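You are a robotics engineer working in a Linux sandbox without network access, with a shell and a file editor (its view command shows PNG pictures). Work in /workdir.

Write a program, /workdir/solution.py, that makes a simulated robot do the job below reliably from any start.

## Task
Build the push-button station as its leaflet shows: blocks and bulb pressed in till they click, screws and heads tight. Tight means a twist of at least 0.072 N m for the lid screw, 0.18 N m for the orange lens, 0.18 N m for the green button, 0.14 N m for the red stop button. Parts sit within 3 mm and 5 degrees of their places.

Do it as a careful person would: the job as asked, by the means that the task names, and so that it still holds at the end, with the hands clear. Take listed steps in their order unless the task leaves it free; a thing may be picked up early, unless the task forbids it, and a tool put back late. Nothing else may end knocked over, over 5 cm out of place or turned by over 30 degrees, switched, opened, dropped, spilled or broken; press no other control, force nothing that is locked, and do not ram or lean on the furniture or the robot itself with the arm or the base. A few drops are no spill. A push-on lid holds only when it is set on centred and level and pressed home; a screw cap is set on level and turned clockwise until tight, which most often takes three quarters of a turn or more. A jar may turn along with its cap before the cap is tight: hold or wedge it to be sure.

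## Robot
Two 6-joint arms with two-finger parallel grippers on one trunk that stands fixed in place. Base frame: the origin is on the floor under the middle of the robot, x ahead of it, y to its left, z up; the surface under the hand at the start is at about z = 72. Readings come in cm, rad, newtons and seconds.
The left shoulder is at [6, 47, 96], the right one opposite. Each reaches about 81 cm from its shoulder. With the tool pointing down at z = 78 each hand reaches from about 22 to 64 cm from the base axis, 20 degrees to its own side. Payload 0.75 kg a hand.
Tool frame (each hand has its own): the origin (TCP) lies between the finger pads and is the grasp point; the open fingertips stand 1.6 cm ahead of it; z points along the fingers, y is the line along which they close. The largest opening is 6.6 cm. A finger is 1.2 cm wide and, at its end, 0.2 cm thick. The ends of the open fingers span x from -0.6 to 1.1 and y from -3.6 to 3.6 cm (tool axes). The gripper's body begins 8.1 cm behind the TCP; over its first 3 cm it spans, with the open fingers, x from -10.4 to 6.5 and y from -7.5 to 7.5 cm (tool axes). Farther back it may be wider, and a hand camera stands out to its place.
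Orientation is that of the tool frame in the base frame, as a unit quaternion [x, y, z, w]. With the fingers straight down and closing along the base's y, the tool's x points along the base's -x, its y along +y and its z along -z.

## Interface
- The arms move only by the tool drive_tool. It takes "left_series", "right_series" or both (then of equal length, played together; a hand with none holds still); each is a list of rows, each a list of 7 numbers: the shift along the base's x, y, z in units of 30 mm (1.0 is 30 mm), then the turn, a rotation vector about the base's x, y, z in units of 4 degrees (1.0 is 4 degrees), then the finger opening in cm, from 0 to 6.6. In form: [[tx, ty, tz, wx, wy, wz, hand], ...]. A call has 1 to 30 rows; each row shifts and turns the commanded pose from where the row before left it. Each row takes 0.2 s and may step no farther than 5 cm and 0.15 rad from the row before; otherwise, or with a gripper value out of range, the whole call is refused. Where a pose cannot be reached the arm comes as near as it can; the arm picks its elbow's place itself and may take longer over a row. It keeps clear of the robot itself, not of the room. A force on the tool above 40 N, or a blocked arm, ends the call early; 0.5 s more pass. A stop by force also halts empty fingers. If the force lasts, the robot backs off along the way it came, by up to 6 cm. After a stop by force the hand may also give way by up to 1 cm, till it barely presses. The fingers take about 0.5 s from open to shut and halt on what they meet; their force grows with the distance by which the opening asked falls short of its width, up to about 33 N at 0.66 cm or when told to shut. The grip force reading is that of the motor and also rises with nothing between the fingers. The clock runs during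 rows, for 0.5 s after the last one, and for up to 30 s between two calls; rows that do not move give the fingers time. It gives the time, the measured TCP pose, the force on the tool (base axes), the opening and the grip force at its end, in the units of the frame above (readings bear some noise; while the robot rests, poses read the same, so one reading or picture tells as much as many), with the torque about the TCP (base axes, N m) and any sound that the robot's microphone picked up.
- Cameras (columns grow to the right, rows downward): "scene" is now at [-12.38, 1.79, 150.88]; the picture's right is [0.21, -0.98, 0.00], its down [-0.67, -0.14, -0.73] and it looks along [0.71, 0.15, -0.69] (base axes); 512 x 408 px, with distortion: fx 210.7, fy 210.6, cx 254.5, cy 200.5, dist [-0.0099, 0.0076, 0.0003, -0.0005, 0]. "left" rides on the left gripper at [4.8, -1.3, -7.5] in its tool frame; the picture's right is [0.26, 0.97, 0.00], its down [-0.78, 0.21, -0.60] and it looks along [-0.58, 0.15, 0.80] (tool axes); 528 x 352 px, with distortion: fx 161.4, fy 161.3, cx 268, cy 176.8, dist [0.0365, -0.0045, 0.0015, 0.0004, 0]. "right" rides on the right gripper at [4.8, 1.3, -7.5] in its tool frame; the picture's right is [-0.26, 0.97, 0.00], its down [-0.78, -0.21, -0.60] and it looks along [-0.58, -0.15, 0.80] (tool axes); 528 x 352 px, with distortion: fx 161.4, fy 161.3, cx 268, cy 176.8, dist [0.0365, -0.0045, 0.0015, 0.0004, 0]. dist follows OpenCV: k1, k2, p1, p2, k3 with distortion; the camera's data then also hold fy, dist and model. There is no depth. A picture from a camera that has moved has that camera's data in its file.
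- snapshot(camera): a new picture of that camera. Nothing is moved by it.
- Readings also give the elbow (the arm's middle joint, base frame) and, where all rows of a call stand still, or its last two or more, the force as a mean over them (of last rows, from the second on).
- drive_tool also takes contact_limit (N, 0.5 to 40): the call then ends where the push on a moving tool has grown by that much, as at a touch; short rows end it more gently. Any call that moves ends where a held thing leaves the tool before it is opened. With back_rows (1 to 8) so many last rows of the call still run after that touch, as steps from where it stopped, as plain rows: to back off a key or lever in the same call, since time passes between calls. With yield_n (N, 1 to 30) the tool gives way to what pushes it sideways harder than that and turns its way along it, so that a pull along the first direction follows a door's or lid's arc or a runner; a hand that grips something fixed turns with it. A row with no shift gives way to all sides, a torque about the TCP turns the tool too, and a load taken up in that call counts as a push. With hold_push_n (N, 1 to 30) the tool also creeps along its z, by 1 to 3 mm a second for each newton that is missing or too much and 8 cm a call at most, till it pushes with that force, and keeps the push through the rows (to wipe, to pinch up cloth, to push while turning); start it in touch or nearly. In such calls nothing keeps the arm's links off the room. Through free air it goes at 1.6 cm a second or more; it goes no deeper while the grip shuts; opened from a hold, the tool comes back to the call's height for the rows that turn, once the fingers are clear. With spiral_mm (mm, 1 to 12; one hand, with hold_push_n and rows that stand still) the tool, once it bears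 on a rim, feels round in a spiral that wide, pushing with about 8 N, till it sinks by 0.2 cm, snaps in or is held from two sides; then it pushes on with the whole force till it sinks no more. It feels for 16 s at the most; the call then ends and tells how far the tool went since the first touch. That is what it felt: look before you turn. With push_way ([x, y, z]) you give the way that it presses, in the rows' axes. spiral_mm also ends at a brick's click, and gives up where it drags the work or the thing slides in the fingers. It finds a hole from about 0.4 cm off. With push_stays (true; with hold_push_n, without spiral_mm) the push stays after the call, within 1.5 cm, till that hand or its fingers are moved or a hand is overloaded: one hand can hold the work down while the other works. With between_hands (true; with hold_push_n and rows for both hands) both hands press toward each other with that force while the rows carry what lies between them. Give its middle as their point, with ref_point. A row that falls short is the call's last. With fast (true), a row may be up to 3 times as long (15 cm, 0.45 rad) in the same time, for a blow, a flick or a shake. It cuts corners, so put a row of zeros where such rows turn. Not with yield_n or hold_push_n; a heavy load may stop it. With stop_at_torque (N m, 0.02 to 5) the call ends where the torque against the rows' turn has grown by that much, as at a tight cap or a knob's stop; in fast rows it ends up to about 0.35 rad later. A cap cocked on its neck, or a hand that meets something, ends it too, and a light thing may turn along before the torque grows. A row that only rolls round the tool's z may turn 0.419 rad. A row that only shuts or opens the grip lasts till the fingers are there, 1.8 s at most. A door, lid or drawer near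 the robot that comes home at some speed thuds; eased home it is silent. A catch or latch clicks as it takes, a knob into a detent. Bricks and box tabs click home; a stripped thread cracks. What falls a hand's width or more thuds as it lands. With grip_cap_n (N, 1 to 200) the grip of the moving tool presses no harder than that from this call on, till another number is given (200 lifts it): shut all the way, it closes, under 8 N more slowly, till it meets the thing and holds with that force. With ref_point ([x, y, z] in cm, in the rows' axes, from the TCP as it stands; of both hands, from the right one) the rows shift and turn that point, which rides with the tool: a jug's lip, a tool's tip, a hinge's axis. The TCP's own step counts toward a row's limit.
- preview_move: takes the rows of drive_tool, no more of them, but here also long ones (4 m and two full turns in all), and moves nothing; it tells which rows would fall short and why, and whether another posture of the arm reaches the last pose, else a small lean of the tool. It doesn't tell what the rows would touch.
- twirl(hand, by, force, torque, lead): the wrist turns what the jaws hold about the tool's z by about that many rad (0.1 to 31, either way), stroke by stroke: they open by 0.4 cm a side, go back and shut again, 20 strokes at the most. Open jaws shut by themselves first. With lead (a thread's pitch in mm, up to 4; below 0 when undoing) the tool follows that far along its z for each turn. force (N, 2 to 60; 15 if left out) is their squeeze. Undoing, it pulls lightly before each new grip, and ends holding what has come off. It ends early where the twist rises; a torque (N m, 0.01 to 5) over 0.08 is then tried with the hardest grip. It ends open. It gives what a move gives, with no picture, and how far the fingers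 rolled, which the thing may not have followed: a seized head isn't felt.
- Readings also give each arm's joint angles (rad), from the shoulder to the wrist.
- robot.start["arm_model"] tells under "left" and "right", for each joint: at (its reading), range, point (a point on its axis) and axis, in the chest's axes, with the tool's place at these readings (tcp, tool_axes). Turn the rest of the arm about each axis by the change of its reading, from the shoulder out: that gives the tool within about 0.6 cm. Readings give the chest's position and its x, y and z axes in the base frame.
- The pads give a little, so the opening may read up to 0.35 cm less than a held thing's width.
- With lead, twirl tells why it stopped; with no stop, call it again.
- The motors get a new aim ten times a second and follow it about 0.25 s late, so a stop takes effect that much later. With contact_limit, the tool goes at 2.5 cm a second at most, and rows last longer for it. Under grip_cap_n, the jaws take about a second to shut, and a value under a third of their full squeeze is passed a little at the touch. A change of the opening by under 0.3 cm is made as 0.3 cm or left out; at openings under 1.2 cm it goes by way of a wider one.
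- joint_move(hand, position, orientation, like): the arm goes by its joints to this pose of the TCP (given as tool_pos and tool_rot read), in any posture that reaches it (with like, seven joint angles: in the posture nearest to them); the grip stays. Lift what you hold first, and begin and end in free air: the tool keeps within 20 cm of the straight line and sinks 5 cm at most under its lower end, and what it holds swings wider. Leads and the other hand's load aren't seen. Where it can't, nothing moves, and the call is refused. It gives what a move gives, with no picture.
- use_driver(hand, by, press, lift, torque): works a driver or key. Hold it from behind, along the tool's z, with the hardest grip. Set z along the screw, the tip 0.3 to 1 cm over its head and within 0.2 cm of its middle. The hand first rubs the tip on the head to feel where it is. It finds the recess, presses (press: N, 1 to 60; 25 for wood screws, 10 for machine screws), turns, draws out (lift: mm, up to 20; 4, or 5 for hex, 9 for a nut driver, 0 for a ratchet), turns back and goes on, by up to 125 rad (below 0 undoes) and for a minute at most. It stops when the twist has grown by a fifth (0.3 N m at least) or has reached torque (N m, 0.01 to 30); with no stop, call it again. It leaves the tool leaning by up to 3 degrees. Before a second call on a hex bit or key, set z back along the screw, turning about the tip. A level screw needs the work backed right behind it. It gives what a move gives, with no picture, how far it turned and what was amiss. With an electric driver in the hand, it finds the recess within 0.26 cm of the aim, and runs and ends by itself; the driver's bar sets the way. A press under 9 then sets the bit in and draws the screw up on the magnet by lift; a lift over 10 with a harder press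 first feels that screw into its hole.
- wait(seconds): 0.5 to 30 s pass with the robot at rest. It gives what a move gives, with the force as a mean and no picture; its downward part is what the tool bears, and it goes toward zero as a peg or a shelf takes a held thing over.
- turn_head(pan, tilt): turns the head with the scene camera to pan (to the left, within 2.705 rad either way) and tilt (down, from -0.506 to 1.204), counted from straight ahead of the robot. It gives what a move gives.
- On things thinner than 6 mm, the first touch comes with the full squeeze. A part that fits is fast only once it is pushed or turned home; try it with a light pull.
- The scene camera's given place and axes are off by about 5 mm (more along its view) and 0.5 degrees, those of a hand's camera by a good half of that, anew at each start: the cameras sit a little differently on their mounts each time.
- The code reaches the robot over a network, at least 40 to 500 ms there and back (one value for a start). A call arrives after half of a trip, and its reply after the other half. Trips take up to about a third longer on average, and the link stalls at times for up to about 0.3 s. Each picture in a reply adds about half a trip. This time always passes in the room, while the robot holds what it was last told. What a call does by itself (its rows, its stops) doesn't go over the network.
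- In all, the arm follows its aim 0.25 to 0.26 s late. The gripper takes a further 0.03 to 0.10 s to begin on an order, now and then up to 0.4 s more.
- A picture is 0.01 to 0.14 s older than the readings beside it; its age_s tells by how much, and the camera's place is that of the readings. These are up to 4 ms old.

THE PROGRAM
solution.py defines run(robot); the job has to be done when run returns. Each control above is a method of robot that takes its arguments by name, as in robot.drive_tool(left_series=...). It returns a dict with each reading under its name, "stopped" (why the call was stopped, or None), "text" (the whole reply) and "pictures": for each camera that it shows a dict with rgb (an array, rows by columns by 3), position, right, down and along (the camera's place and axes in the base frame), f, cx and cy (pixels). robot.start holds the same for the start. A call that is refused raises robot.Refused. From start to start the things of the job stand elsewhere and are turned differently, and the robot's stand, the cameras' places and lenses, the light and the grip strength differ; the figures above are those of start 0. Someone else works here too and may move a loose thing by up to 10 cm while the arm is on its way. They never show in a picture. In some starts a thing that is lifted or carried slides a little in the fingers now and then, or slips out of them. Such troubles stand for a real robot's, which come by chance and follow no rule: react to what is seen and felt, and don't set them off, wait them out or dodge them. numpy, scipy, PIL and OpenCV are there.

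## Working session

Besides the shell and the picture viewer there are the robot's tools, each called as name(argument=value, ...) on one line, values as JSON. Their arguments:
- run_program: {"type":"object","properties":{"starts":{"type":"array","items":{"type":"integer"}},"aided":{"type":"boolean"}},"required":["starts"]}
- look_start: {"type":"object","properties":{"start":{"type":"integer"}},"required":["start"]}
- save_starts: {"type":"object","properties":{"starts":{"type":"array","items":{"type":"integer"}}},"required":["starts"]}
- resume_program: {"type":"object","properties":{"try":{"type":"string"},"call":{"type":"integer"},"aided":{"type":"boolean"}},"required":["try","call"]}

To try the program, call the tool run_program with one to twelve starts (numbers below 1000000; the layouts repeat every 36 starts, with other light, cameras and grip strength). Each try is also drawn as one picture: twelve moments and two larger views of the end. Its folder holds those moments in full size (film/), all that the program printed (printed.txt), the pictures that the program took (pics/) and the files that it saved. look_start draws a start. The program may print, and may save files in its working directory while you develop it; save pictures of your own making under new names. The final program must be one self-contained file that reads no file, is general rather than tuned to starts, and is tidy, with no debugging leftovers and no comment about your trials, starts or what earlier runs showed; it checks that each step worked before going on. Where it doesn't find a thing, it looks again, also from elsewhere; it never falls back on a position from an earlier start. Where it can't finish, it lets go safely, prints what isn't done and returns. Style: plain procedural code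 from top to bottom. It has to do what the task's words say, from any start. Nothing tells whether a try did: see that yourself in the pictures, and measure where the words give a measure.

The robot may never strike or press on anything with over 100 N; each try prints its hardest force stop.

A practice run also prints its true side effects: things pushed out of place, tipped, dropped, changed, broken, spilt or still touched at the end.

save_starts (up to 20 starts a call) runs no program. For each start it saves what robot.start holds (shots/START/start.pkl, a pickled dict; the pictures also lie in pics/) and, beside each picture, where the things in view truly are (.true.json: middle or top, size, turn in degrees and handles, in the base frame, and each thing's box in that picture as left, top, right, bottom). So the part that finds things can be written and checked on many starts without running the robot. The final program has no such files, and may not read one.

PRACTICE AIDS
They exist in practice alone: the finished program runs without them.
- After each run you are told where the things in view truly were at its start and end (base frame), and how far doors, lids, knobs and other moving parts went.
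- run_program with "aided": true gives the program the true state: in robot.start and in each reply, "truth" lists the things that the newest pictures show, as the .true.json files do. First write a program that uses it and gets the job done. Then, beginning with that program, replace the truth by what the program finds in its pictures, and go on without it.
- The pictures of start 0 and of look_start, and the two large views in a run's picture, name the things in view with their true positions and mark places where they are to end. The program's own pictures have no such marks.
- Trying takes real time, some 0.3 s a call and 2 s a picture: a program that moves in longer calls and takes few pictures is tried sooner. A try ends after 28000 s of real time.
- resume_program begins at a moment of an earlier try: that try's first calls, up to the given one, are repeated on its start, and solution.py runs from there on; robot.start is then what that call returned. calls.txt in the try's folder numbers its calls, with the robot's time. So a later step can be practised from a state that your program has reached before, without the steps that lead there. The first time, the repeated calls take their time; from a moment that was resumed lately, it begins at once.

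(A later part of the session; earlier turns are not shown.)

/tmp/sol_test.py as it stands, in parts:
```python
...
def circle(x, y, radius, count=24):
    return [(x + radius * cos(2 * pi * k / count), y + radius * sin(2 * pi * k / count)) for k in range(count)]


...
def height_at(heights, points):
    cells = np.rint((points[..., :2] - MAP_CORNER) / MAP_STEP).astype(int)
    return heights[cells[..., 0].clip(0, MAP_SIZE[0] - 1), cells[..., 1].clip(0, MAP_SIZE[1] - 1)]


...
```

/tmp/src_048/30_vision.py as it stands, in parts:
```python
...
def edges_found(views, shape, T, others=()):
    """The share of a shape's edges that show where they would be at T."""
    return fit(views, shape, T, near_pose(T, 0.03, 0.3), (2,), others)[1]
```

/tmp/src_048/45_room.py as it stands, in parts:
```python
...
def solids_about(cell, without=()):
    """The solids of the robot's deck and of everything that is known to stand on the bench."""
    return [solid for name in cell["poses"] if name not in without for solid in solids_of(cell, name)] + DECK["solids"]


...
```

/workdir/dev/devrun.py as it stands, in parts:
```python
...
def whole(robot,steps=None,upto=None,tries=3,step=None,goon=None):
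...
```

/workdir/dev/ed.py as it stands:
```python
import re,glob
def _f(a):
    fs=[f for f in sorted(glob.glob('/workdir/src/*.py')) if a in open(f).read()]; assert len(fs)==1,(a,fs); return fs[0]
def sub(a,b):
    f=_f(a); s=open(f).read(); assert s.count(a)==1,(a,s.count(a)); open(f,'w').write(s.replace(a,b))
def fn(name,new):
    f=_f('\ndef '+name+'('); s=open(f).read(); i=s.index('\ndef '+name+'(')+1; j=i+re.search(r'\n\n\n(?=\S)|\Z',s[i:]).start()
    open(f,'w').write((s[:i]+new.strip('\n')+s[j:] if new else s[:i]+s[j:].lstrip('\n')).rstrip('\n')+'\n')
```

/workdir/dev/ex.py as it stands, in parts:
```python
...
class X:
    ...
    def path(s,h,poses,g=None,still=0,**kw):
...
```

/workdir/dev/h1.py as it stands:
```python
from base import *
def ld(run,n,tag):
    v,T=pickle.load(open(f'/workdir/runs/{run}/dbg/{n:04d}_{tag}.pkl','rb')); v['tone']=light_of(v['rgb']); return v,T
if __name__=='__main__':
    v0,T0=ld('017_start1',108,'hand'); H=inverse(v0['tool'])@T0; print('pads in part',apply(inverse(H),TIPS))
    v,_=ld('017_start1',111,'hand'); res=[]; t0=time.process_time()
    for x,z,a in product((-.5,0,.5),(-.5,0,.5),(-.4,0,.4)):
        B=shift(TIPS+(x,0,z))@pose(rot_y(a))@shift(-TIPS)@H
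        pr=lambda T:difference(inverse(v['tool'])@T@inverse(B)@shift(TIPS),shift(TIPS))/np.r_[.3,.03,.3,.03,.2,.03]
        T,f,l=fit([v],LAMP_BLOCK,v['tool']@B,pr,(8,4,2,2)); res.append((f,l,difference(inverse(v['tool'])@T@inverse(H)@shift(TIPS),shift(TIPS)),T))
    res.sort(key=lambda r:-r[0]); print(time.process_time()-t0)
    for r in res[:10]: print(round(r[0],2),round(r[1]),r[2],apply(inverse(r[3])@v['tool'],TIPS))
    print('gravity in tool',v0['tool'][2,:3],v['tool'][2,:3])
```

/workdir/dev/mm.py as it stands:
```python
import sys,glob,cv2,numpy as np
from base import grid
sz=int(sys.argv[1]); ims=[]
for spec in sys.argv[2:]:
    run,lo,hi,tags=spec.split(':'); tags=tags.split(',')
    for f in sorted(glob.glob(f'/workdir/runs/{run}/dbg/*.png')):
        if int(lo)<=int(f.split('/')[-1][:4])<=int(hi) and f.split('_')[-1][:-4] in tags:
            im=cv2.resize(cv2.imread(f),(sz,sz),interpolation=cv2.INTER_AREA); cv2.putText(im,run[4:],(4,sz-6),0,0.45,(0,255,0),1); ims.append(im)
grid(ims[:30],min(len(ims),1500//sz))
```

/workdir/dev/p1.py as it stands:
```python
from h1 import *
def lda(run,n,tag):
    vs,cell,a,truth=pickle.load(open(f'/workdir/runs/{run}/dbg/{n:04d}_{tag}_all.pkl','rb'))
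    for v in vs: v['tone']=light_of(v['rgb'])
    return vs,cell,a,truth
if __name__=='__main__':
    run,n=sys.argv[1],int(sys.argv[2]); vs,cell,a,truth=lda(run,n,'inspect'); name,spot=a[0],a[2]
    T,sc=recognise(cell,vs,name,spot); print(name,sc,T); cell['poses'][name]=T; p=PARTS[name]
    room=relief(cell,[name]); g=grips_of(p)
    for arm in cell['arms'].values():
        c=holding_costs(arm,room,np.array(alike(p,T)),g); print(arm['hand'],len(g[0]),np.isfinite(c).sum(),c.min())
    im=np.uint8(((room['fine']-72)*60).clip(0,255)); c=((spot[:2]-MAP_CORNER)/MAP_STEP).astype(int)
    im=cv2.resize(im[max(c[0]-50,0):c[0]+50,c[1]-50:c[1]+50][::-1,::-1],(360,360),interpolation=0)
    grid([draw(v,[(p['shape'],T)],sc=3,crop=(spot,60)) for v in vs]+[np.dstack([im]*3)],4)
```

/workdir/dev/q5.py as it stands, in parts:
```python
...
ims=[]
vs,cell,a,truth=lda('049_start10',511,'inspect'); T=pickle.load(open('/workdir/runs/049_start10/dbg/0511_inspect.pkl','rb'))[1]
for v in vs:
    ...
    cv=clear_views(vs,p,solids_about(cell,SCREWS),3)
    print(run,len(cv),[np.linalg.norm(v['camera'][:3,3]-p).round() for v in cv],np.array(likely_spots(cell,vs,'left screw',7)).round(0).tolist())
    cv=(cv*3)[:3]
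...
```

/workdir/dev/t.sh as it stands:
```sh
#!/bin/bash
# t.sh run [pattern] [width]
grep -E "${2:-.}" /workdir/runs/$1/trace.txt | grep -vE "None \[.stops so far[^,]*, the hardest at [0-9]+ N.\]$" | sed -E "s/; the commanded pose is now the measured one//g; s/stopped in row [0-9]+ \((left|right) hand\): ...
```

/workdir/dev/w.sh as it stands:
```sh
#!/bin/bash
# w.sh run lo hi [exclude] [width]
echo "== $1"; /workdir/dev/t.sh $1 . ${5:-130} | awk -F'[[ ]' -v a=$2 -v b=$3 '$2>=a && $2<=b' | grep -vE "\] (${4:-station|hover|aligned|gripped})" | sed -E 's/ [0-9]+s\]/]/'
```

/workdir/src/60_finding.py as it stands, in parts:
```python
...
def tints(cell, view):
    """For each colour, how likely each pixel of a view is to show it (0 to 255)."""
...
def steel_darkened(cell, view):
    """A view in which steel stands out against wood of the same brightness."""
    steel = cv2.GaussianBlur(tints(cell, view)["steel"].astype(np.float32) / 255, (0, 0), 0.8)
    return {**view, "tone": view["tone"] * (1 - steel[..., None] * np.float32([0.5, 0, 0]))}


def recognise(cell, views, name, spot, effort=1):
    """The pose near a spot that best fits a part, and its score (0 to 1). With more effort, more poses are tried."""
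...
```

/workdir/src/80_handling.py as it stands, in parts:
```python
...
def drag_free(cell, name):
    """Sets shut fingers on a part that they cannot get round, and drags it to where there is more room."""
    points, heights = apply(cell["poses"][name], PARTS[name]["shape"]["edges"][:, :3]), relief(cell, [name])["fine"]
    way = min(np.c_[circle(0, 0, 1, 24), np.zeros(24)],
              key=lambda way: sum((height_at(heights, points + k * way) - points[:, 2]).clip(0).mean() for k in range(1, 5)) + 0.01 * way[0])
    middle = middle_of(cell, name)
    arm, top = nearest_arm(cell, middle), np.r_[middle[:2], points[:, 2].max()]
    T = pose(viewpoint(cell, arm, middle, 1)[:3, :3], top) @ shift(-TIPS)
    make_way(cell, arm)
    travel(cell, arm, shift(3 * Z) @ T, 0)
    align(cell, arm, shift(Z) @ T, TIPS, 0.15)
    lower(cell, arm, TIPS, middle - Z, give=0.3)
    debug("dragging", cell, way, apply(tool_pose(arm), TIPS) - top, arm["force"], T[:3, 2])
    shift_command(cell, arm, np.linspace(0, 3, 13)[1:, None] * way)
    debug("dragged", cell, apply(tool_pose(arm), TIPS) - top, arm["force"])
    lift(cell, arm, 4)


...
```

```bash
cd /workdir/dev && cat > q7.py <<'EOF'
from p1 import *
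import base
def mk(f,bl):
    def sd(cell,view):
        steel = cv2.GaussianBlur(tints(cell, view)["steel"].astype(np.float32) / 255, (0, 0), bl)
        if f is None: return {**view,'tone':np.dstack([view['tone'][...,0]*(1-steel),view['tone'][...,1],view['tone'][...,2]*(1+steel)])}
        return {**view, "tone": view["tone"] * (1 - steel[..., None] * np.float32(f))}
    return sd
cases=[('049_start10',511),('049_start10',477),('049_start1',617),('049_start7',408),('049_start7',589),('049_start19',629),('049_start21',568),('049_start14',398)]
for f,bl in (([0,0,0],.8),([.5,0,0],.8),([.9,0,0],.8),(None,.8),([.7,.7,.7],.8),(None,1.3)):
    base.steel_darkened=mk(f,bl); o=[]
    for run,n in cases:
        vs,cell,a,truth=lda(run,n,'inspect'); name,old,spot=a[:3]; T,sc=recognise(cell,vs,name,spot)
        o.append('%.2f/%.2f'%(sc,edges_found([base.steel_darkened(cell,v) for v in vs],SCREW,T,solids_about(cell,[name]))))
    vs,cell,a,truth=lda('049_start10',572,'survey'); o+=['%.2f'%recognise(cell,vs,'left screw',np.array(p))[1] for p in ((30,9,73.35),(30,6,73.35),(30,7,73.35))]
    print(f,bl,o,flush=True)
EOF
python q7.py
```

```text
[0, 0, 0] 0.8 ['0.19/0.39', '0.31/0.50', '0.29/0.44', '0.23/0.42', '0.22/0.49', '0.16/0.36', '0.34/0.49', '0.34/0.58', '0.21', '0.00', '0.00']
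[0.5, 0, 0] 0.8 ['0.24/0.47', '0.39/0.61', '0.29/0.44', '0.23/0.41', '0.28/0.47', '0.15/0.35', '0.41/0.59', '0.39/0.62', '0.21', '0.00', '0.00']
[0.9, 0, 0] 0.8 ['0.27/0.53', '0.43/0.68', '0.28/0.39', '0.33/0.59', '0.28/0.47', '0.15/0.35', '0.45/0.63', '0.39/0.61', '0.29', '0.00', '0.00']
None 0.8 ['0.27/0.53', '0.41/0.66', '0.26/0.40', '0.24/0.44', '0.22/0.57', '0.16/0.38', '0.43/0.58', '0.36/0.58', '0.25', '0.00', '0.00']
[0.7, 0.7, 0.7] 0.8 ['0.26/0.52', '0.46/0.72', '0.31/0.43', '0.33/0.60', '0.26/0.45', '0.13/0.32', '0.48/0.65', '0.41/0.65', '0.26', '0.00', '0.00']
None 1.3 ['0.24/0.47', '0.37/0.59', '0.28/0.39', '0.23/0.44', '0.27/0.49', '0.17/0.38', '0.38/0.53', '0.36/0.57', '0.25', '0.00', '0.00']
```

```bash
cd /workdir/dev && python - <<'EOF'
from ed import *
sub('(1 - steel[..., None] * np.float32([0.5, 0, 0]))','(1 - 0.7 * steel[..., None])')
sub('''    way = min(np.c_[circle(0, 0, 1, 24), np.zeros(24)],
              key=lambda way: sum((height_at(heights, points + k * way) - points[:, 2]).clip(0).mean() for k in range(1, 5)) + 0.01 * way[0])
''','''    ways = np.c_[circle(0, 0, 1, 24), np.zeros(24)]
    climbs = sum((height_at(heights, points + k * ways[:, None]) - points[:, 2]).clip(0).mean(1) for k in range(1, 5))
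    way = ways[(climbs + 0.01 * ways[:, 0]).argmin()]
''')
EOF
cat > /workdir/solution.py <<'EOF'
import sys; sys.path.insert(0,'/workdir/dev')
from devrun import *
def run(robot): whole(robot,tries=5)
EOF
cp /workdir/solution.py /workdir/dev/stub.py; cd /workdir; python dev/build.py /tmp/sol_test.py; python -m pyflakes /tmp/sol_test.py 2>/dev/null | head; df -h /workdir | tail -1
```

```text
unused globals []
2296 lines; longest 137
/dev/vda        252G   27G   55G  33% /
```

run_program(starts=[72,73,74,75,76,77,78,79,80,81,82,83], aided=true)

```text
start 72: the program ran to its end; ended at 3559 s after 1755 calls; force stops 0; side effects: none; picture: runs/050_start72/film.png
truly, at the start (base frame, cm): station lid middle [38.8, 0.0, 74.8], turned -90.0 degrees; white legend plate middle [56.5, 42.4, 72.4], turned -24.0 degrees; black legend plate middle [36.6, 15.8, 73.3], turned 177.0 degrees; red legend plate middle [47.6, 30.5, 73.3], turned -90.0 degrees; white lamp block middle [35.3, 26.2, 73.8], turned 158.0 degrees; green switch block middle [61.7, 2.7, 73.8], turned -10.0 degrees; red switch block middle [65.0, 23.9, 72.9], turned 177.0 degrees; pilot bulb middle [39.7, 10.9, 73.5], turned -71.0 degrees; orange lens middle [32.5, -30.6, 74.2], turned 160.0 degrees; green button middle [30.2, -12.9, 73.8], turned -150.0 degrees; red stop button middle [32.1, -21.5, 74.3], turned -164.0 degrees; button kit board middle [46.3, 0.0, 73.6], turned -90.0 degrees; station case middle [50.3, 0.0, 74.8], turned -90.0 degrees; red screwdriver middle [55.3, -24.5, 74.4], turned 90.0 degrees
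truly, at the end (base frame, cm): station lid middle [50.2, -0.2, 78.3], turned -91.0 degrees; white legend plate middle [49.6, 4.3, 79.7], turned -91.0 degrees; black legend plate middle [49.5, -0.2, 79.7], turned -90.0 degrees; red legend plate middle [49.4, -4.8, 79.7], turned -90.0 degrees; lid screw middle [50.0, -8.0, 77.7], turned -73.0 degrees; lid screw middle [50.3, 7.6, 77.7], turned -83.0 degrees; orange lens middle [50.3, 4.4, 80.8], turned 157.0 degrees; green button middle [50.2, -0.2, 80.4], turned 165.0 degrees; red stop button middle [50.1, -4.8, 81.0], turned -162.0 degrees; red screwdriver middle [55.4, -24.5, 74.4], turned 90.0 degrees

start 73: the program ran to its end; ended at 2891 s after 1666 calls; force stops 0; side effects: none; picture: runs/050_start73/film.png
truly, at the start (base frame, cm): station lid middle [33.8, -5.0, 74.8], turned -90.0 degrees; white legend plate middle [53.7, 28.5, 73.3], turned -169.0 degrees; black legend plate middle [30.7, 21.3, 73.3], turned 160.0 degrees; red legend plate middle [42.4, 36.7, 72.4], turned -80.0 degrees; white lamp block middle [31.5, 10.6, 73.8], turned 9.0 degrees; green switch block middle [56.1, -3.7, 73.8], turned -89.0 degrees; red switch block middle [60.7, 13.3, 72.9], turned 4.0 degrees; pilot bulb middle [36.4, 21.8, 73.5], turned 48.0 degrees; lid screw middle [42.3, -21.8, 74.9], turned -90.0 degrees; lid screw middle [42.3, -26.2, 74.9], turned -90.0 degrees; orange lens middle [33.4, -17.1, 74.2], turned -105.0 degrees; green button middle [24.9, -34.8, 73.8], turned 138.0 degrees; red stop button middle [29.3, -23.5, 74.3], turned 25.0 degrees; button kit board middle [41.3, -5.0, 73.6], turned -90.0 degrees; station case middle [45.3, -5.0, 74.8], turned -90.0 degrees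; red screwdriver middle [50.3, -29.5, 74.4], turned 90.0 degrees
truly, at the end (base frame, cm): station lid middle [45.0, -4.8, 78.3], turned -90.0 degrees; white legend plate middle [44.3, -0.2, 79.7], turned -90.0 degrees; black legend plate middle [44.4, -4.8, 79.7], turned -89.0 degrees; red legend plate middle [44.4, -9.5, 79.7], turned -89.0 degrees; lid screw middle [45.1, -12.6, 77.7], turned -69.0 degrees; lid screw middle [45.0, 3.0, 77.7], turned -79.0 degrees; orange lens middle [45.0, -0.2, 80.8], turned -105.0 degrees; green button middle [45.0, -4.8, 80.4], turned 124.0 degrees; red stop button middle [45.1, -9.4, 81.0], turned 16.0 degrees; red screwdriver middle [50.0, -29.5, 74.4], turned 90.0 degrees

start 74: the program ran to its end; ended at 4122 s after 1820 calls; force stops 0; side effects: none; picture: runs/050_start74/film.png
truly, at the start (base frame, cm): station lid middle [33.8, 5.0, 74.8], turned -90.0 degrees; white legend plate middle [47.4, 46.8, 72.4], turned -68.0 degrees; black legend plate middle [26.3, 13.9, 73.3], turned 34.0 degrees; red legend plate middle [54.6, 42.7, 73.3], turned -164.0 degrees; white lamp block middle [37.3, 43.7, 73.4], turned 76.0 degrees; green switch block middle [55.4, 19.2, 73.8], turned 148.0 degrees; red switch block middle [56.2, 0.9, 73.8], turned -17.0 degrees; pilot bulb middle [31.7, 31.2, 73.5], turned -47.0 degrees; lid screw middle [42.3, -11.8, 74.9], turned -90.0 degrees; lid screw middle [42.3, -16.2, 74.9], turned -90.0 degrees; orange lens middle [27.2, -21.3, 74.2], turned -169.0 degrees; green button middle [37.0, -36.8, 72.9], turned -167.0 degrees; red stop button middle [28.5, -12.3, 74.3], turned 45.0 degrees; station case middle [45.3, 5.0, 74.8], turned -90.0 degrees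; button kit board middle [41.3, 5.0, 73.6], turned -90.0 degrees; red screwdriver middle [50.3, -19.5, 74.4], turned 90.0 degrees
truly, at the end (base frame, cm): station lid middle [32.6, -8.6, 78.3], turned -88.0 degrees; white legend plate middle [31.8, -4.0, 79.7], turned -89.0 degrees; black legend plate middle [22.4, -8.4, 72.4], turned -19.0 degrees; red legend plate middle [32.1, -13.1, 79.7], turned -88.0 degrees; orange lens middle [34.0, -27.0, 74.2], turned -137.0 degrees; green button middle [37.0, -36.8, 72.9], turned -167.0 degrees; red stop button middle [41.2, -27.0, 74.3], turned 77.0 degrees; red screwdriver middle [50.7, -19.6, 74.4], turned 90.0 degrees
FAILED screw the green button on tight

start 75: the program ran to its end; ended at 3202 s after 1748 calls; force stops 0; side effects: none; picture: runs/050_start75/film.png
truly, at the start (base frame, cm): station lid middle [34.1, 10.1, 74.8], turned -64.0 degrees; white legend plate middle [48.9, 44.6, 72.4], turned -4.0 degrees; black legend plate middle [47.6, 29.0, 73.3], turned -90.0 degrees; red legend plate middle [47.6, 35.5, 73.3], turned -90.0 degrees; white lamp block middle [36.2, 24.6, 73.8], turned -65.0 degrees; green switch block middle [58.8, 10.0, 73.8], turned 33.0 degrees; red switch block middle [59.8, 16.6, 73.8], turned 81.0 degrees; pilot bulb middle [46.4, 19.4, 73.5], turned 88.0 degrees; lid screw middle [47.3, -11.8, 74.9], turned -90.0 degrees; lid screw middle [47.3, -16.2, 74.9], turned -90.0 degrees; orange lens middle [33.1, -20.5, 74.2], turned -170.0 degrees; green button middle [29.1, -6.8, 73.5], turned -95.0 degrees; red stop button middle [30.5, -14.3, 74.3], turned 127.0 degrees; station case middle [50.3, 5.0, 74.8], turned -90.0 degrees; button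 kit board middle [46.3, 5.0, 73.6], turned -90.0 degrees
truly, at the end (base frame, cm): station lid middle [50.7, 4.9, 78.3], turned -91.0 degrees; white legend plate middle [50.1, 9.6, 79.7], turned -91.0 degrees; black legend plate middle [49.9, 4.9, 79.7], turned -90.0 degrees; red legend plate middle [49.9, 0.4, 79.7], turned -92.0 degrees; lid screw middle [50.8, 12.7, 77.7], turned -90.0 degrees; orange lens middle [50.7, 9.5, 80.8], turned -169.0 degrees; green button middle [50.7, 4.9, 80.4], turned -75.0 degrees; red stop button middle [50.6, 0.3, 81.0], turned 112.0 degrees; red screwdriver middle [55.7, -19.7, 74.4], turned 91.0 degrees

start 76: the program ran to its end; ended at 2408 s after 1403 calls; force stops 0; side effects: none; picture: runs/050_start76/film.png
truly, at the start (base frame, cm): station lid middle [38.8, 0.0, 74.8], turned -90.0 degrees; white legend plate middle [58.9, 41.5, 72.4], turned -17.0 degrees; black legend plate middle [30.4, 15.1, 73.3], turned -167.0 degrees; red legend plate middle [47.6, 30.5, 73.3], turned -90.0 degrees; white lamp block middle [33.3, 21.2, 73.8], turned -55.0 degrees; green switch block middle [61.3, 5.3, 73.8], turned -166.0 degrees; red switch block middle [63.6, 27.1, 73.6], turned 0.0 degrees; pilot bulb middle [44.1, 38.9, 72.6], turned 124.0 degrees; lid screw middle [47.3, -16.8, 74.9], turned -90.0 degrees; lid screw middle [47.3, -21.2, 74.9], turned -90.0 degrees; orange lens middle [31.7, -8.4, 74.2], turned -127.0 degrees; green button middle [30.3, -30.7, 73.8], turned -122.0 degrees; red stop button middle [30.4, -14.3, 74.3], turned -73.0 degrees; button kit board middle [46.3, 0.0, 73.6], turned -90.0 degrees; station case middle [50.3, 0.0, 74.8], turned -90.0 degrees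; red screwdriver middle [55.3, -24.5, 74.4], turned 90.0 degrees
truly, at the end (base frame, cm): station lid middle [37.0, -12.2, 78.3], turned -92.0 degrees; white legend plate middle [58.9, 41.5, 72.4], turned -17.0 degrees; black legend plate middle [30.4, 14.9, 73.3], turned -167.0 degrees; red legend plate middle [47.6, 30.4, 73.3], turned -90.0 degrees; orange lens middle [43.2, -43.8, 73.3], turned 176.0 degrees; green button middle [30.3, -30.9, 73.8], turned -122.0 degrees; red stop button middle [45.0, -31.2, 74.3], turned -118.0 degrees; red screwdriver middle [55.1, -24.6, 74.4], turned 90.0 degrees; station case middle [37.0, -12.1, 74.8], turned -91.0 degrees
FAILED tighten the screws

start 77: the program ran to its end; ended at 3851 s after 2138 calls; force stops 0; side effects: none; picture: runs/050_start77/film.png
truly, at the start (base frame, cm): station lid middle [38.8, -5.0, 74.8], turned -90.0 degrees; white legend plate middle [57.1, 36.5, 72.4], turned -85.0 degrees; black legend plate middle [34.8, 8.4, 73.3], turned 160.0 degrees; red legend plate middle [44.4, 32.3, 73.2], turned 88.0 degrees; white lamp block middle [40.2, -20.4, 73.8], turned 157.0 degrees; green switch block middle [64.4, 14.2, 73.4], turned -9.0 degrees; red switch block middle [62.5, 28.3, 73.8], turned 17.0 degrees; pilot bulb middle [51.1, 8.7, 73.5], turned -103.0 degrees; lid screw middle [47.3, -21.8, 74.9], turned -90.0 degrees; lid screw middle [47.3, -26.2, 74.9], turned -90.0 degrees; orange lens middle [43.9, -49.8, 73.4], turned 180.0 degrees; green button middle [34.9, -19.7, 73.8], turned -53.0 degrees; red stop button middle [33.2, -40.0, 74.3], turned -165.0 degrees; red screwdriver middle [55.3, -29.5, 74.4], turned 90.0 degrees; button kit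 board middle [46.3, -5.0, 73.6], turned -90.0 degrees; station case middle [50.3, -5.0, 74.8], turned -90.0 degrees
truly, at the end (base frame, cm): station lid middle [33.9, -15.7, 78.3], turned -72.0 degrees; white legend plate middle [31.9, -11.5, 79.7], turned -72.0 degrees; black legend plate middle [33.3, -15.8, 79.7], turned -72.0 degrees; red legend plate middle [34.7, -20.2, 79.8], turned -80.0 degrees; orange lens middle [32.5, -11.3, 80.8], turned 170.0 degrees; green button middle [33.9, -15.7, 80.4], turned -63.0 degrees; red stop button middle [35.3, -20.1, 81.1], turned 11.0 degrees; red screwdriver middle [55.1, -29.6, 74.4], turned 90.0 degrees; station case middle [33.9, -15.7, 74.8], turned -72.0 degrees
FAILED screw the red stop button on tight

start 78: the program ran to its end; ended at 3090 s after 1760 calls; force stops 0; side effects: none; picture: runs/050_start78/film.png
truly, at the start (base frame, cm): station lid middle [34.2, 8.2, 74.8], turned 104.0 degrees; white legend plate middle [58.2, 35.7, 73.4], turned -179.0 degrees; black legend plate middle [33.6, 21.9, 73.3], turned 130.0 degrees; red legend plate middle [46.3, 38.3, 72.9], turned 88.0 degrees; white lamp block middle [30.0, -11.0, 73.8], turned 126.0 degrees; green switch block middle [58.6, 14.0, 73.8], turned 77.0 degrees; red switch block middle [61.2, 9.6, 73.8], turned -8.0 degrees; pilot bulb middle [31.0, -5.6, 73.5], turned -25.0 degrees; lid screw middle [47.3, -16.8, 74.9], turned -90.0 degrees; lid screw middle [47.3, -21.2, 74.9], turned -90.0 degrees; orange lens middle [40.4, -15.4, 74.2], turned -74.0 degrees; green button middle [30.9, -26.9, 73.8], turned 63.0 degrees; red stop button middle [31.9, -18.2, 74.3], turned -168.0 degrees; red screwdriver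 middle [55.3, -24.5, 74.4], turned 90.0 degrees; button kit board middle [46.3, 0.0, 73.6], turned -90.0 degrees; station case middle [50.3, 0.0, 74.8], turned -90.0 degrees
truly, at the end (base frame, cm): station lid middle [49.1, 0.8, 78.3], turned -87.0 degrees; white legend plate middle [48.2, 5.3, 79.7], turned -87.0 degrees; black legend plate middle [48.4, 0.7, 79.7], turned -87.0 degrees; red legend plate middle [48.7, -4.3, 79.7], turned -86.0 degrees; lid screw middle [49.4, -7.1, 77.7], turned -93.0 degrees; lid screw middle [48.7, 8.5, 77.7], turned -84.0 degrees; orange lens middle [48.9, 5.4, 80.8], turned -63.0 degrees; green button middle [49.1, 0.8, 80.4], turned 41.0 degrees; red stop button middle [49.3, -3.8, 81.0], turned 176.0 degrees; red screwdriver middle [55.5, -24.6, 74.4], turned 90.0 degrees

start 79: the program ran to its end; ended at 2811 s after 1526 calls; force stops 0; side effects: none; picture: runs/050_start79/film.png
truly, at the start (base frame, cm): station lid middle [33.0, 7.3, 74.8], turned 83.0 degrees; white legend plate middle [53.8, 38.9, 73.3], turned 160.0 degrees; black legend plate middle [42.6, 29.0, 73.3], turned -90.0 degrees; red legend plate middle [42.6, 35.5, 73.3], turned -90.0 degrees; white lamp block middle [43.3, 22.5, 74.5], turned -90.0 degrees; green switch block middle [55.7, 1.6, 73.8], turned 165.0 degrees; red switch block middle [58.0, 11.3, 73.8], turned 0.0 degrees; pilot bulb middle [31.0, 31.1, 73.5], turned -8.0 degrees; lid screw middle [42.3, -11.8, 74.9], turned -90.0 degrees; lid screw middle [42.3, -16.2, 74.9], turned -90.0 degrees; orange lens middle [38.7, -33.4, 73.8], turned -96.0 degrees; green button middle [30.1, -29.6, 73.8], turned 162.0 degrees; red stop button middle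 [26.5, -17.6, 74.3], turned -2.0 degrees; red screwdriver middle [50.3, -19.5, 74.4], turned 90.0 degrees; station case middle [45.3, 5.0, 74.8], turned -90.0 degrees; button kit board middle [41.3, 5.0, 73.6], turned -90.0 degrees
truly, at the end (base frame, cm): station lid middle [43.9, 5.0, 78.3], turned -91.0 degrees; white legend plate middle [43.3, 9.6, 79.7], turned -93.0 degrees; black legend plate middle [43.3, 5.0, 79.7], turned -90.0 degrees; red legend plate middle [43.1, 0.4, 79.7], turned -92.0 degrees; lid screw middle [44.1, 12.8, 77.7], turned -98.0 degrees; orange lens middle [44.0, 9.6, 80.8], turned -159.0 degrees; green button middle [43.9, 5.0, 80.4], turned 160.0 degrees; red stop button middle [43.8, 0.4, 81.0], turned 4.0 degrees; red screwdriver middle [50.1, -19.6, 74.4], turned 90.0 degrees

start 80: the program ran to its end; ended at 2837 s after 1607 calls; force stops 0; side effects: none; picture: runs/050_start80/film.png
truly, at the start (base frame, cm): station lid middle [33.8, 5.0, 74.8], turned -90.0 degrees; white legend plate middle [49.6, 41.8, 73.3], turned 98.0 degrees; black legend plate middle [30.0, 23.5, 73.3], turned -87.0 degrees; red legend plate middle [42.6, 35.5, 73.3], turned -90.0 degrees; white lamp block middle [30.4, 35.4, 73.8], turned 24.0 degrees; green switch block middle [57.6, 22.5, 73.8], turned -1.0 degrees; red switch block middle [59.1, 13.0, 73.4], turned 10.0 degrees; pilot bulb middle [36.5, 43.2, 72.6], turned 91.0 degrees; lid screw middle [42.3, -11.8, 74.9], turned -90.0 degrees; lid screw middle [42.3, -16.2, 74.9], turned -90.0 degrees; orange lens middle [30.6, -18.5, 74.2], turned 149.0 degrees; green button middle [34.2, -8.5, 73.8], turned 113.0 degrees; red stop button middle [27.1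, -24.5, 74.3], turned 75.0 degrees; station case middle [45.3, 5.0, 74.8], turned -90.0 degrees; button kit board middle [41.3, 5.0, 73.6], turned -90.0 degrees; red screwdriver middle [50.3, -19.5, 74.4], turned 90.0 degrees
truly, at the end (base frame, cm): station lid middle [45.2, 4.9, 78.3], turned -91.0 degrees; white legend plate middle [44.6, 9.5, 79.7], turned -91.0 degrees; black legend plate middle [44.5, 4.9, 79.7], turned -89.0 degrees; red legend plate middle [44.4, 0.3, 79.7], turned -92.0 degrees; lid screw middle [45.3, 12.7, 77.7], turned -112.0 degrees; orange lens middle [45.2, 9.5, 80.8], turned 164.0 degrees; green button middle [45.2, 4.9, 80.4], turned 49.0 degrees; red stop button middle [45.1, 0.3, 81.0], turned 94.0 degrees; red screwdriver middle [50.1, -19.7, 74.4], turned 90.0 degrees

start 81: the program ran to its end; ended at 1879 s after 1009 calls; force stops 0; side effects: pb driver is still touched; picture: runs/050_start81/film.png
truly, at the start (base frame, cm): station lid middle [33.4, 1.3, 74.8], turned -85.0 degrees; white legend plate middle [45.5, 43.1, 73.1], turned -166.0 degrees; black legend plate middle [27.8, 28.2, 73.3], turned -12.0 degrees; red legend plate middle [42.6, 35.5, 73.3], turned -90.0 degrees; white lamp block middle [34.1, 15.8, 73.8], turned -73.0 degrees; green switch block middle [59.8, 34.4, 73.3], turned 0.0 degrees; red switch block middle [56.5, 14.6, 73.8], turned 4.0 degrees; pilot bulb middle [26.5, 1.7, 73.5], turned 20.0 degrees; lid screw middle [42.3, -11.8, 74.9], turned -90.0 degrees; lid screw middle [42.3, -16.2, 74.9], turned -90.0 degrees; orange lens middle [25.9, -9.7, 74.2], turned 83.0 degrees; green button middle [26.4, -19.1, 73.8], turned -26.0 degrees; red stop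 button middle [33.8, -12.0, 74.3], turned -90.0 degrees; station case middle [45.3, 5.0, 74.8], turned -90.0 degrees; button kit board middle [41.3, 5.0, 73.6], turned -90.0 degrees; red screwdriver middle [50.3, -19.5, 74.4], turned 90.0 degrees
truly, at the end (base frame, cm): station lid middle [32.7, -10.1, 78.3], turned -90.0 degrees; white legend plate middle [45.5, 43.1, 73.1], turned -167.0 degrees; black legend plate middle [27.7, 28.1, 73.3], turned -12.0 degrees; red legend plate middle [42.6, 35.4, 73.3], turned -90.0 degrees; green switch block middle [32.7, -10.1, 75.9], turned 90.0 degrees; lid screw middle [32.8, -17.9, 77.7], turned -97.0 degrees; lid screw middle [32.7, -2.3, 77.7], turned -70.0 degrees; orange lens middle [37.7, -39.1, 73.3], turned 93.0 degrees; green button middle [35.1, -28.0, 73.8], turned 3.0 degrees; red stop button middle [40.9, -27.9, 74.3], turned -104.0 degrees; red screwdriver middle [43.6, 0.9, 89.1], turned 173.0 degrees; station case middle [32.7, -10.1, 74.8], turned -90.0 degrees; button kit board middle [41.3, 4.9, 73.6], turned -90.0 degrees; button station leaflet middle [74.6, 2.5, 85.3], turned -83.0 degrees
FAILED tighten the screws

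start 82: the program ran to its end; ended at 998 s after 576 calls; force stops 1, the hardest at 45 N; side effects: none; picture: runs/050_start82/film.png
truly, at the start (base frame, cm): station lid middle [33.8, -5.0, 74.8], turned -90.0 degrees; white legend plate middle [44.2, 37.5, 72.4], turned -13.0 degrees; black legend plate middle [31.5, 24.1, 73.3], turned -19.0 degrees; red legend plate middle [52.9, 33.7, 72.4], turned -101.0 degrees; white lamp block middle [34.7, 9.3, 73.8], turned -83.0 degrees; green switch block middle [59.5, 13.8, 72.9], turned 87.0 degrees; red switch block middle [54.1, 16.7, 73.8], turned -55.0 degrees; pilot bulb middle [27.5, -6.6, 73.5], turned -33.0 degrees; lid screw middle [42.3, -21.8, 74.9], turned -90.0 degrees; lid screw middle [42.3, -26.2, 74.9], turned -90.0 degrees; orange lens middle [27.0, -13.4, 74.2], turned -86.0 degrees; green button middle [25.4, -38.7, 73.8], turned -125.0 degrees; red stop button middle [33.1, -18.0, 74.3], turned 84.0 degrees; station case middle [45.3, -5.0, 74.8], turned -90.0 degrees; button kit board middle [41.3, -5.0, 73.6], turned -90.0 degrees; red screwdriver middle [50.3, -29.5, 74.4], turned 90.0 degrees
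truly, at the end (base frame, cm): station lid middle [25.6, -25.5, 74.8], turned -56.0 degrees; white legend plate middle [44.2, 37.5, 72.4], turned -13.0 degrees; black legend plate middle [30.5, 5.7, 73.3], turned -17.0 degrees; red legend plate middle [52.9, 33.7, 72.4], turned -101.0 degrees; white lamp block middle [34.8, -24.0, 76.3], turned -143.0 degrees; green switch block middle [37.0, -25.8, 75.9], turned 127.0 degrees; red switch block middle [39.8, -29.5, 75.9], turned 127.0 degrees; pilot bulb middle [36.6, -23.1, 74.6], turned 111.0 degrees; lid screw middle [42.4, -39.9, 74.9], turned -89.0 degrees; lid screw middle [42.5, -44.3, 74.9], turned -89.0 degrees; orange lens middle [25.2, -32.8, 74.2], turned -87.0 degrees; green button middle [25.9, -57.2, 73.8], turned -124.0 degrees; red stop button middle [33.1, -36.3, 74.3], turned 85.0 degrees; red screwdriver middle [50.5, -47.4, 74.4], turned 91.0 degrees; station case middle [37.0, -25.8, 74.8], turned -53.0 degrees; button kit board middle [41.0, -23.1, 73.6], turned -89.0 degrees
FAILED fit the bulb

start 83: the program ran to its end; ended at 3936 s after 1998 calls; force stops 0; side effects: none; picture: runs/050_start83/film.png
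truly, at the start (base frame, cm): station lid middle [38.8, 0.0, 74.8], turned -90.0 degrees; white legend plate middle [57.6, 38.2, 73.2], turned -149.0 degrees; black legend plate middle [31.8, 9.6, 73.3], turned -118.0 degrees; red legend plate middle [51.2, 40.4, 72.4], turned 27.0 degrees; white lamp block middle [37.2, 34.4, 73.8], turned 18.0 degrees; green switch block middle [66.0, 26.4, 72.9], turned -108.0 degrees; red switch block middle [59.0, 15.1, 73.8], turned 11.0 degrees; pilot bulb middle [41.4, 36.0, 73.5], turned -40.0 degrees; lid screw middle [47.3, -16.8, 74.9], turned -90.0 degrees; lid screw middle [47.3, -21.2, 74.9], turned -90.0 degrees; orange lens middle [46.4, -38.7, 73.8], turned -58.0 degrees; green button middle [32.9, -21.3, 73.8], turned -34.0 degrees; red stop button middle [30.1, 1.4, 74.3], turned -56.0 degrees; button kit board middle [46.3, 0.0, 73.6], turned -90.0 degrees; station case middle [50.3, 0.0, 74.8], turned -90.0 degrees; red screwdriver middle [55.3, -24.5, 74.4], turned 90.0 degrees
truly, at the end (base frame, cm): station lid middle [48.6, 1.6, 78.3], turned -82.0 degrees; white legend plate middle [47.4, 6.1, 79.7], turned -83.0 degrees; black legend plate middle [48.0, 1.6, 79.7], turned -81.0 degrees; red legend plate middle [48.6, -3.0, 79.7], turned -83.0 degrees; lid screw middle [49.7, -6.1, 77.7], turned -83.0 degrees; lid screw middle [47.6, 9.3, 77.7], turned -82.0 degrees; orange lens middle [48.0, 6.2, 80.8], turned 83.0 degrees; green button middle [48.6, 1.6, 80.4], turned -41.0 degrees; red stop button middle [49.3, -2.9, 81.0], turned -69.0 degrees; red screwdriver middle [55.6, -24.7, 74.4], turned 91.0 degrees
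```

```bash
cd /workdir && cat > dev/s.sh <<'EOF'
#!/bin/bash
for d in /workdir/runs/$1_*; do r=$(basename $d); echo "== $r: $(/workdir/dev/t.sh $r "INJECTED|SETBACK|FAILED" 100 | grep -v "injected drop" | sed -E 's/ [0-9]+s\]/]/; s/SETBACK the //' | paste -sd';' | cut -c1-900)"; done
EOF
chmod +x dev/s.sh; dev/s.sh 050; dev/w.sh 050_start82 255 576 "station|hover" 170 | tail -60
```

```text
== 050_start72: [150] white lamp block was not gripped
== 050_start73: [864] left arm stopped: out of reach
== 050_start74: [1292] black plate was not found;[1371] right arm stopped: out of reach;[1525] right arm stopped: out of reach;[1677] right arm stopped: out of reach;[1816] right arm stopped: out of reach;[1816] FAILED screw the green button on tight
== 050_start75: [1046] black plate was not gripped
== 050_start76: [888] left arm stopped: out of reach;[980] left arm stopped: out of reach;[1157] left arm stopped: out of reach;[1178] right hand has met something on its way down;[1356] left arm stopped: out of reach;[1356] FAILED tighten the screws
== 050_start77: [82] white lamp block has slid in the fingers;[1620] case is not where it was;[1690] case was not found;[1756] case was not found;[1940] arms could not be calibrated;[2006] case was not found;[2006] FAILED screw the red stop button on tight;[2072] case was not found;[2138] case was not found
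== 050_start78: [438] lid does not sit in its place;[1298] red plate was not gripped
== 050_start79: 
== 050_start80: 
== 050_start81: [114] green switch block is not where it was;[961] left arm stopped: out of reach;[979] right arm stopped: out of reach;[985] right arm stopped: out of reach;[991] right arm stopped: out of reach;[997] right arm stopped: out of reach;[997] FAILED tighten the screws;[1003] right arm stopped: out of reach;[1009] right arm stopped: out of reach
== 050_start82: [334] bulb did not click;[370] case is not where it was;[554] bulb did not click;[559] right arm stopped: the force on the tool passed its limit at 45 N (the readin;[564] right hand has met something on its way down;[564] FAILED fit the bulb
== 050_start83: [293] bulb did not click;[326] case is not where it was;[1445] red plate does not sit in its place;[1494] red plate does not sit in its place
[300] hand .556 [. .001 . . .002 .] 1.08
[304] aligned bulb 0 [.002 -.025 1.075 .008 -.013 -.002]
[306] lower -.072 [.06 .046 .922 .015 -.014 -.003] [-5.1 -4.3 6.5]
[307] ['the right tool went since the first touch: [-.55, -.26, -.25]']
[307] felt [-.452 -.216 .72 .027 -.027 -.025] [1.1 .15 4.37]
[311] hand .563 [-.054 -.012 .031 -.006 -.064 -.006] 1.08
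[313] hand .529 [-.003 .003 .011 -.004 .007 -.003] 1.08
[317] aligned bulb 1 [-.006 .034 1.062 .001 .001 .001]
[319] lower -.036 [.037 .081 .886 .006 -.003 .004] [-1.9 -5.4 5.7]
[320] ['the right tool went since the first touch: [-.19, -.32, -.37]']
[320] felt [-.115 -.205 .536 .027 -.011 -.023] [.61 -.55 4.43]
[324] hand .59 [.006 .011 -.013 -.009 -.019 -.008] 1.08
[324] settled bulb [.049 -.103 .538 .016 -.038 -.024] [.6 1.4 6.4]
[325] press 8 [43.801 -1.208 76.92] [-.6 1.2 15.8]
[326] press 12 [43.795 -1.216 76.877] [.6 1.7 18.1]
[327] press 16 [43.78 -1.263 76.724] [1.9 2.4 18.5]
[328] press 20 [43.78 -1.291 76.567] [2.7 3.5 22.8]
[329] press 24 [43.825 -1.336 76.228] [4.1 4.4 22.9]
[330] press 28 [43.807 -1.336 76.227] [4.1 5.5 25.1]
[331] press 32 [43.8 -1.336 76.217] [1.8 3.3 29.4]
[332] press 36 [43.791 -1.355 76.215] [3.1 4.8 31.2]
[333] press 40 [43.791 -1.355 76.215] [2.6 4.6 35.]
[334] SETBACK the bulb did not click
[336] hand .511 [.515 -.017 -.329 -.001 .079 -.001] 1.08
[355] inspect bulb .479 [35.895 -24.053 73.688]
[355] PLAN bulb right True 1.18 [-.163 .749 -.642] [.633 -.11 -.766]
[366] grip 1.08 1.18 [.202 .175 .085 .014 -.001 .003]
[368] hand .424 [.016 .014 -.048 -.013 .019 -.01] 1.08
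[370] hand .534 [-.013 -.017 -.022 .014 -.019 .01] 1.08
[370] SETBACK the case is not where it was
[372] hand .556 [.016 -.025 .03 .013 .023 .01] 1.08
[445] survey .145
[507] survey .709
[513] inspect bulb .476 [35.661 -23.968 73.491]
[513] PLAN bulb right True 1.18 [-.206 .738 -.642] [.628 .138 -.766]
[525] grip 1.05 1.18 [.401 .249 .081 .015 -.002 -.003]
[527] hand .506 [-.015 -.025 -.086 .008 -.008 .006] 1.03
[529] hand .543 [-.018 .003 .031 -.004 .006 -.003] 1.03
[531] hand .55 [.008 -.008 .012 .004 .007 .003] 1.03
[536] aligned bulb 0 [-.043 .017 1.134 .008 -.005 .002]
[540] lower .216 [.031 .068 .634 .01 -.01 .004] [-1.1 -.8 5.6]
[546] hand .48 [-.059 .014 -.015 -.018 -.082 -.015] 1.03
[546] settled bulb [.036 -.008 .37 -.027 .056 .] [-4.8 -4. 12.1]
[547] press 8 [41.925 -2.915 76.706] [-4.3 -4. 18.2]
[548] press 12 [41.932 -2.914 76.611] [-2. -1.9 20.8]
[549] press 16 [41.898 -2.963 76.325] [1.2 .3 19.3]
[550] press 20 [41.908 -2.958 76.305] [-3. -2.5 25.6]
[551] press 24 [41.905 -2.961 76.307] [-.6 . 27.3]
[552] press 28 [41.89 -2.954 76.304] [.5 . 30.2]
[553] press 32 [41.9 -2.943 76.296] [-.9 -.5 33.6]
[554] SETBACK the bulb did not click
[556] hand .458 [.034 -. -.027 . -.013 .002] 1.05
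[559] the force on the tool passed its limit at 45 N (the readings are from after the stop) ['stops so far: 1, the hardest at 45 N', ' the force on the tool passed i
[559] SETBACK the right arm stopped: the force on the tool passed its limit at 45 N (the readings are from after the stop)
[561] hand .253 [.149 .008 .103 -.01 -.082 -.013] 1.08
[564] SETBACK the right hand has met something on its way down
[564] FAILED fit the bulb
[566] hand .309 [-.615 .048 -.33 .003 .78 -.004] 1.08
[574] ['heard: pop', 'stops so far: 1, the hardest at 45 N']
[576] CHECKPOINT end cpu 54 real 1120
```

```bash
cd /workdir && dev/w.sh 050_start83 262 420 "station|hover" 150 | head -50; cd dev; python mm.py 250 050_start82:324:370:hand,inspect,station 050_start82:546:566:hand 050_start83:283:326:hand,station,inspect
```

```text
== 050_start83
[265] grip 1.07 1.18 [.094 -.007 .017 -.002 .002 .002]
[267] hand .478 [-.032 -.027 .055 .001 .014 -.001] 1.07
[270] hand .513 [.016 .015 -.064 -. -.059 .001] 1.07
[272] hand .489 [.012 .007 -.014 .004 .005 -.005] 1.07
[275] aligned bulb 0 [.053 -.032 1.156 -.005 -.011 .001]
[278] lower .068 [.092 -.131 .782 -.013 -.01 .003] [-5.7 5. 8.2]
[279] ['the left tool went since the first touch: [-.25, .23, -.29]']
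[279] felt [-.162 .072 .523 -.032 -.024 -.001] [-.22 -.57 4.58]
[283] hand .536 [-.004 .015 -.064 -.009 -.009 .01] 1.06
[283] settled bulb [-.048 .049 .553 -.04 -.036 -.001] [3. -1.9 2.4]
[284] press 8 [50.323 4.579 77.006] [2.8 -3.4 9.8]
[285] press 12 [50.315 4.584 77.004] [3.6 -3.3 12.]
[286] press 16 [50.354 4.6 76.913] [4.4 -4.7 14.6]
[287] press 20 [50.352 4.681 76.76] [4.9 -3.1 18.8]
[288] press 24 [50.347 4.716 76.709] [4.6 -4.6 18.8]
[289] press 28 [50.336 4.762 76.59] [6.7 -5.5 21.1]
[290] press 32 [50.333 4.885 76.19] [7.9 -6.7 25.4]
[291] press 36 [50.301 4.897 76.179] [7.2 -6.3 27.2]
[292] press 40 [50.294 4.895 76.178] [7.7 -5.9 28.]
[293] SETBACK the bulb did not click
[295] hand .469 [-.331 -.049 -.293 .011 .294 -.021] 1.06
[314] inspect bulb .441 [44.211 25.027 73.845]
[314] PLAN bulb left True 1.18 [-.431 .256 -.865] [.837 .221 -.5]
[322] grip 1.06 1.18 [-.017 .027 -.015 -.004 -.007 .001]
[324] hand .549 [-.017 -.01 .017 -.003 .012 .005] 1.06
[326] hand .465 [-.008 -.002 -.029 -.001 -.036 .002] 1.06
[326] SETBACK the case is not where it was
[328] hand .55 [.011 .014 .03 .003 .049 -.005] 1.06
[402] survey .149
```

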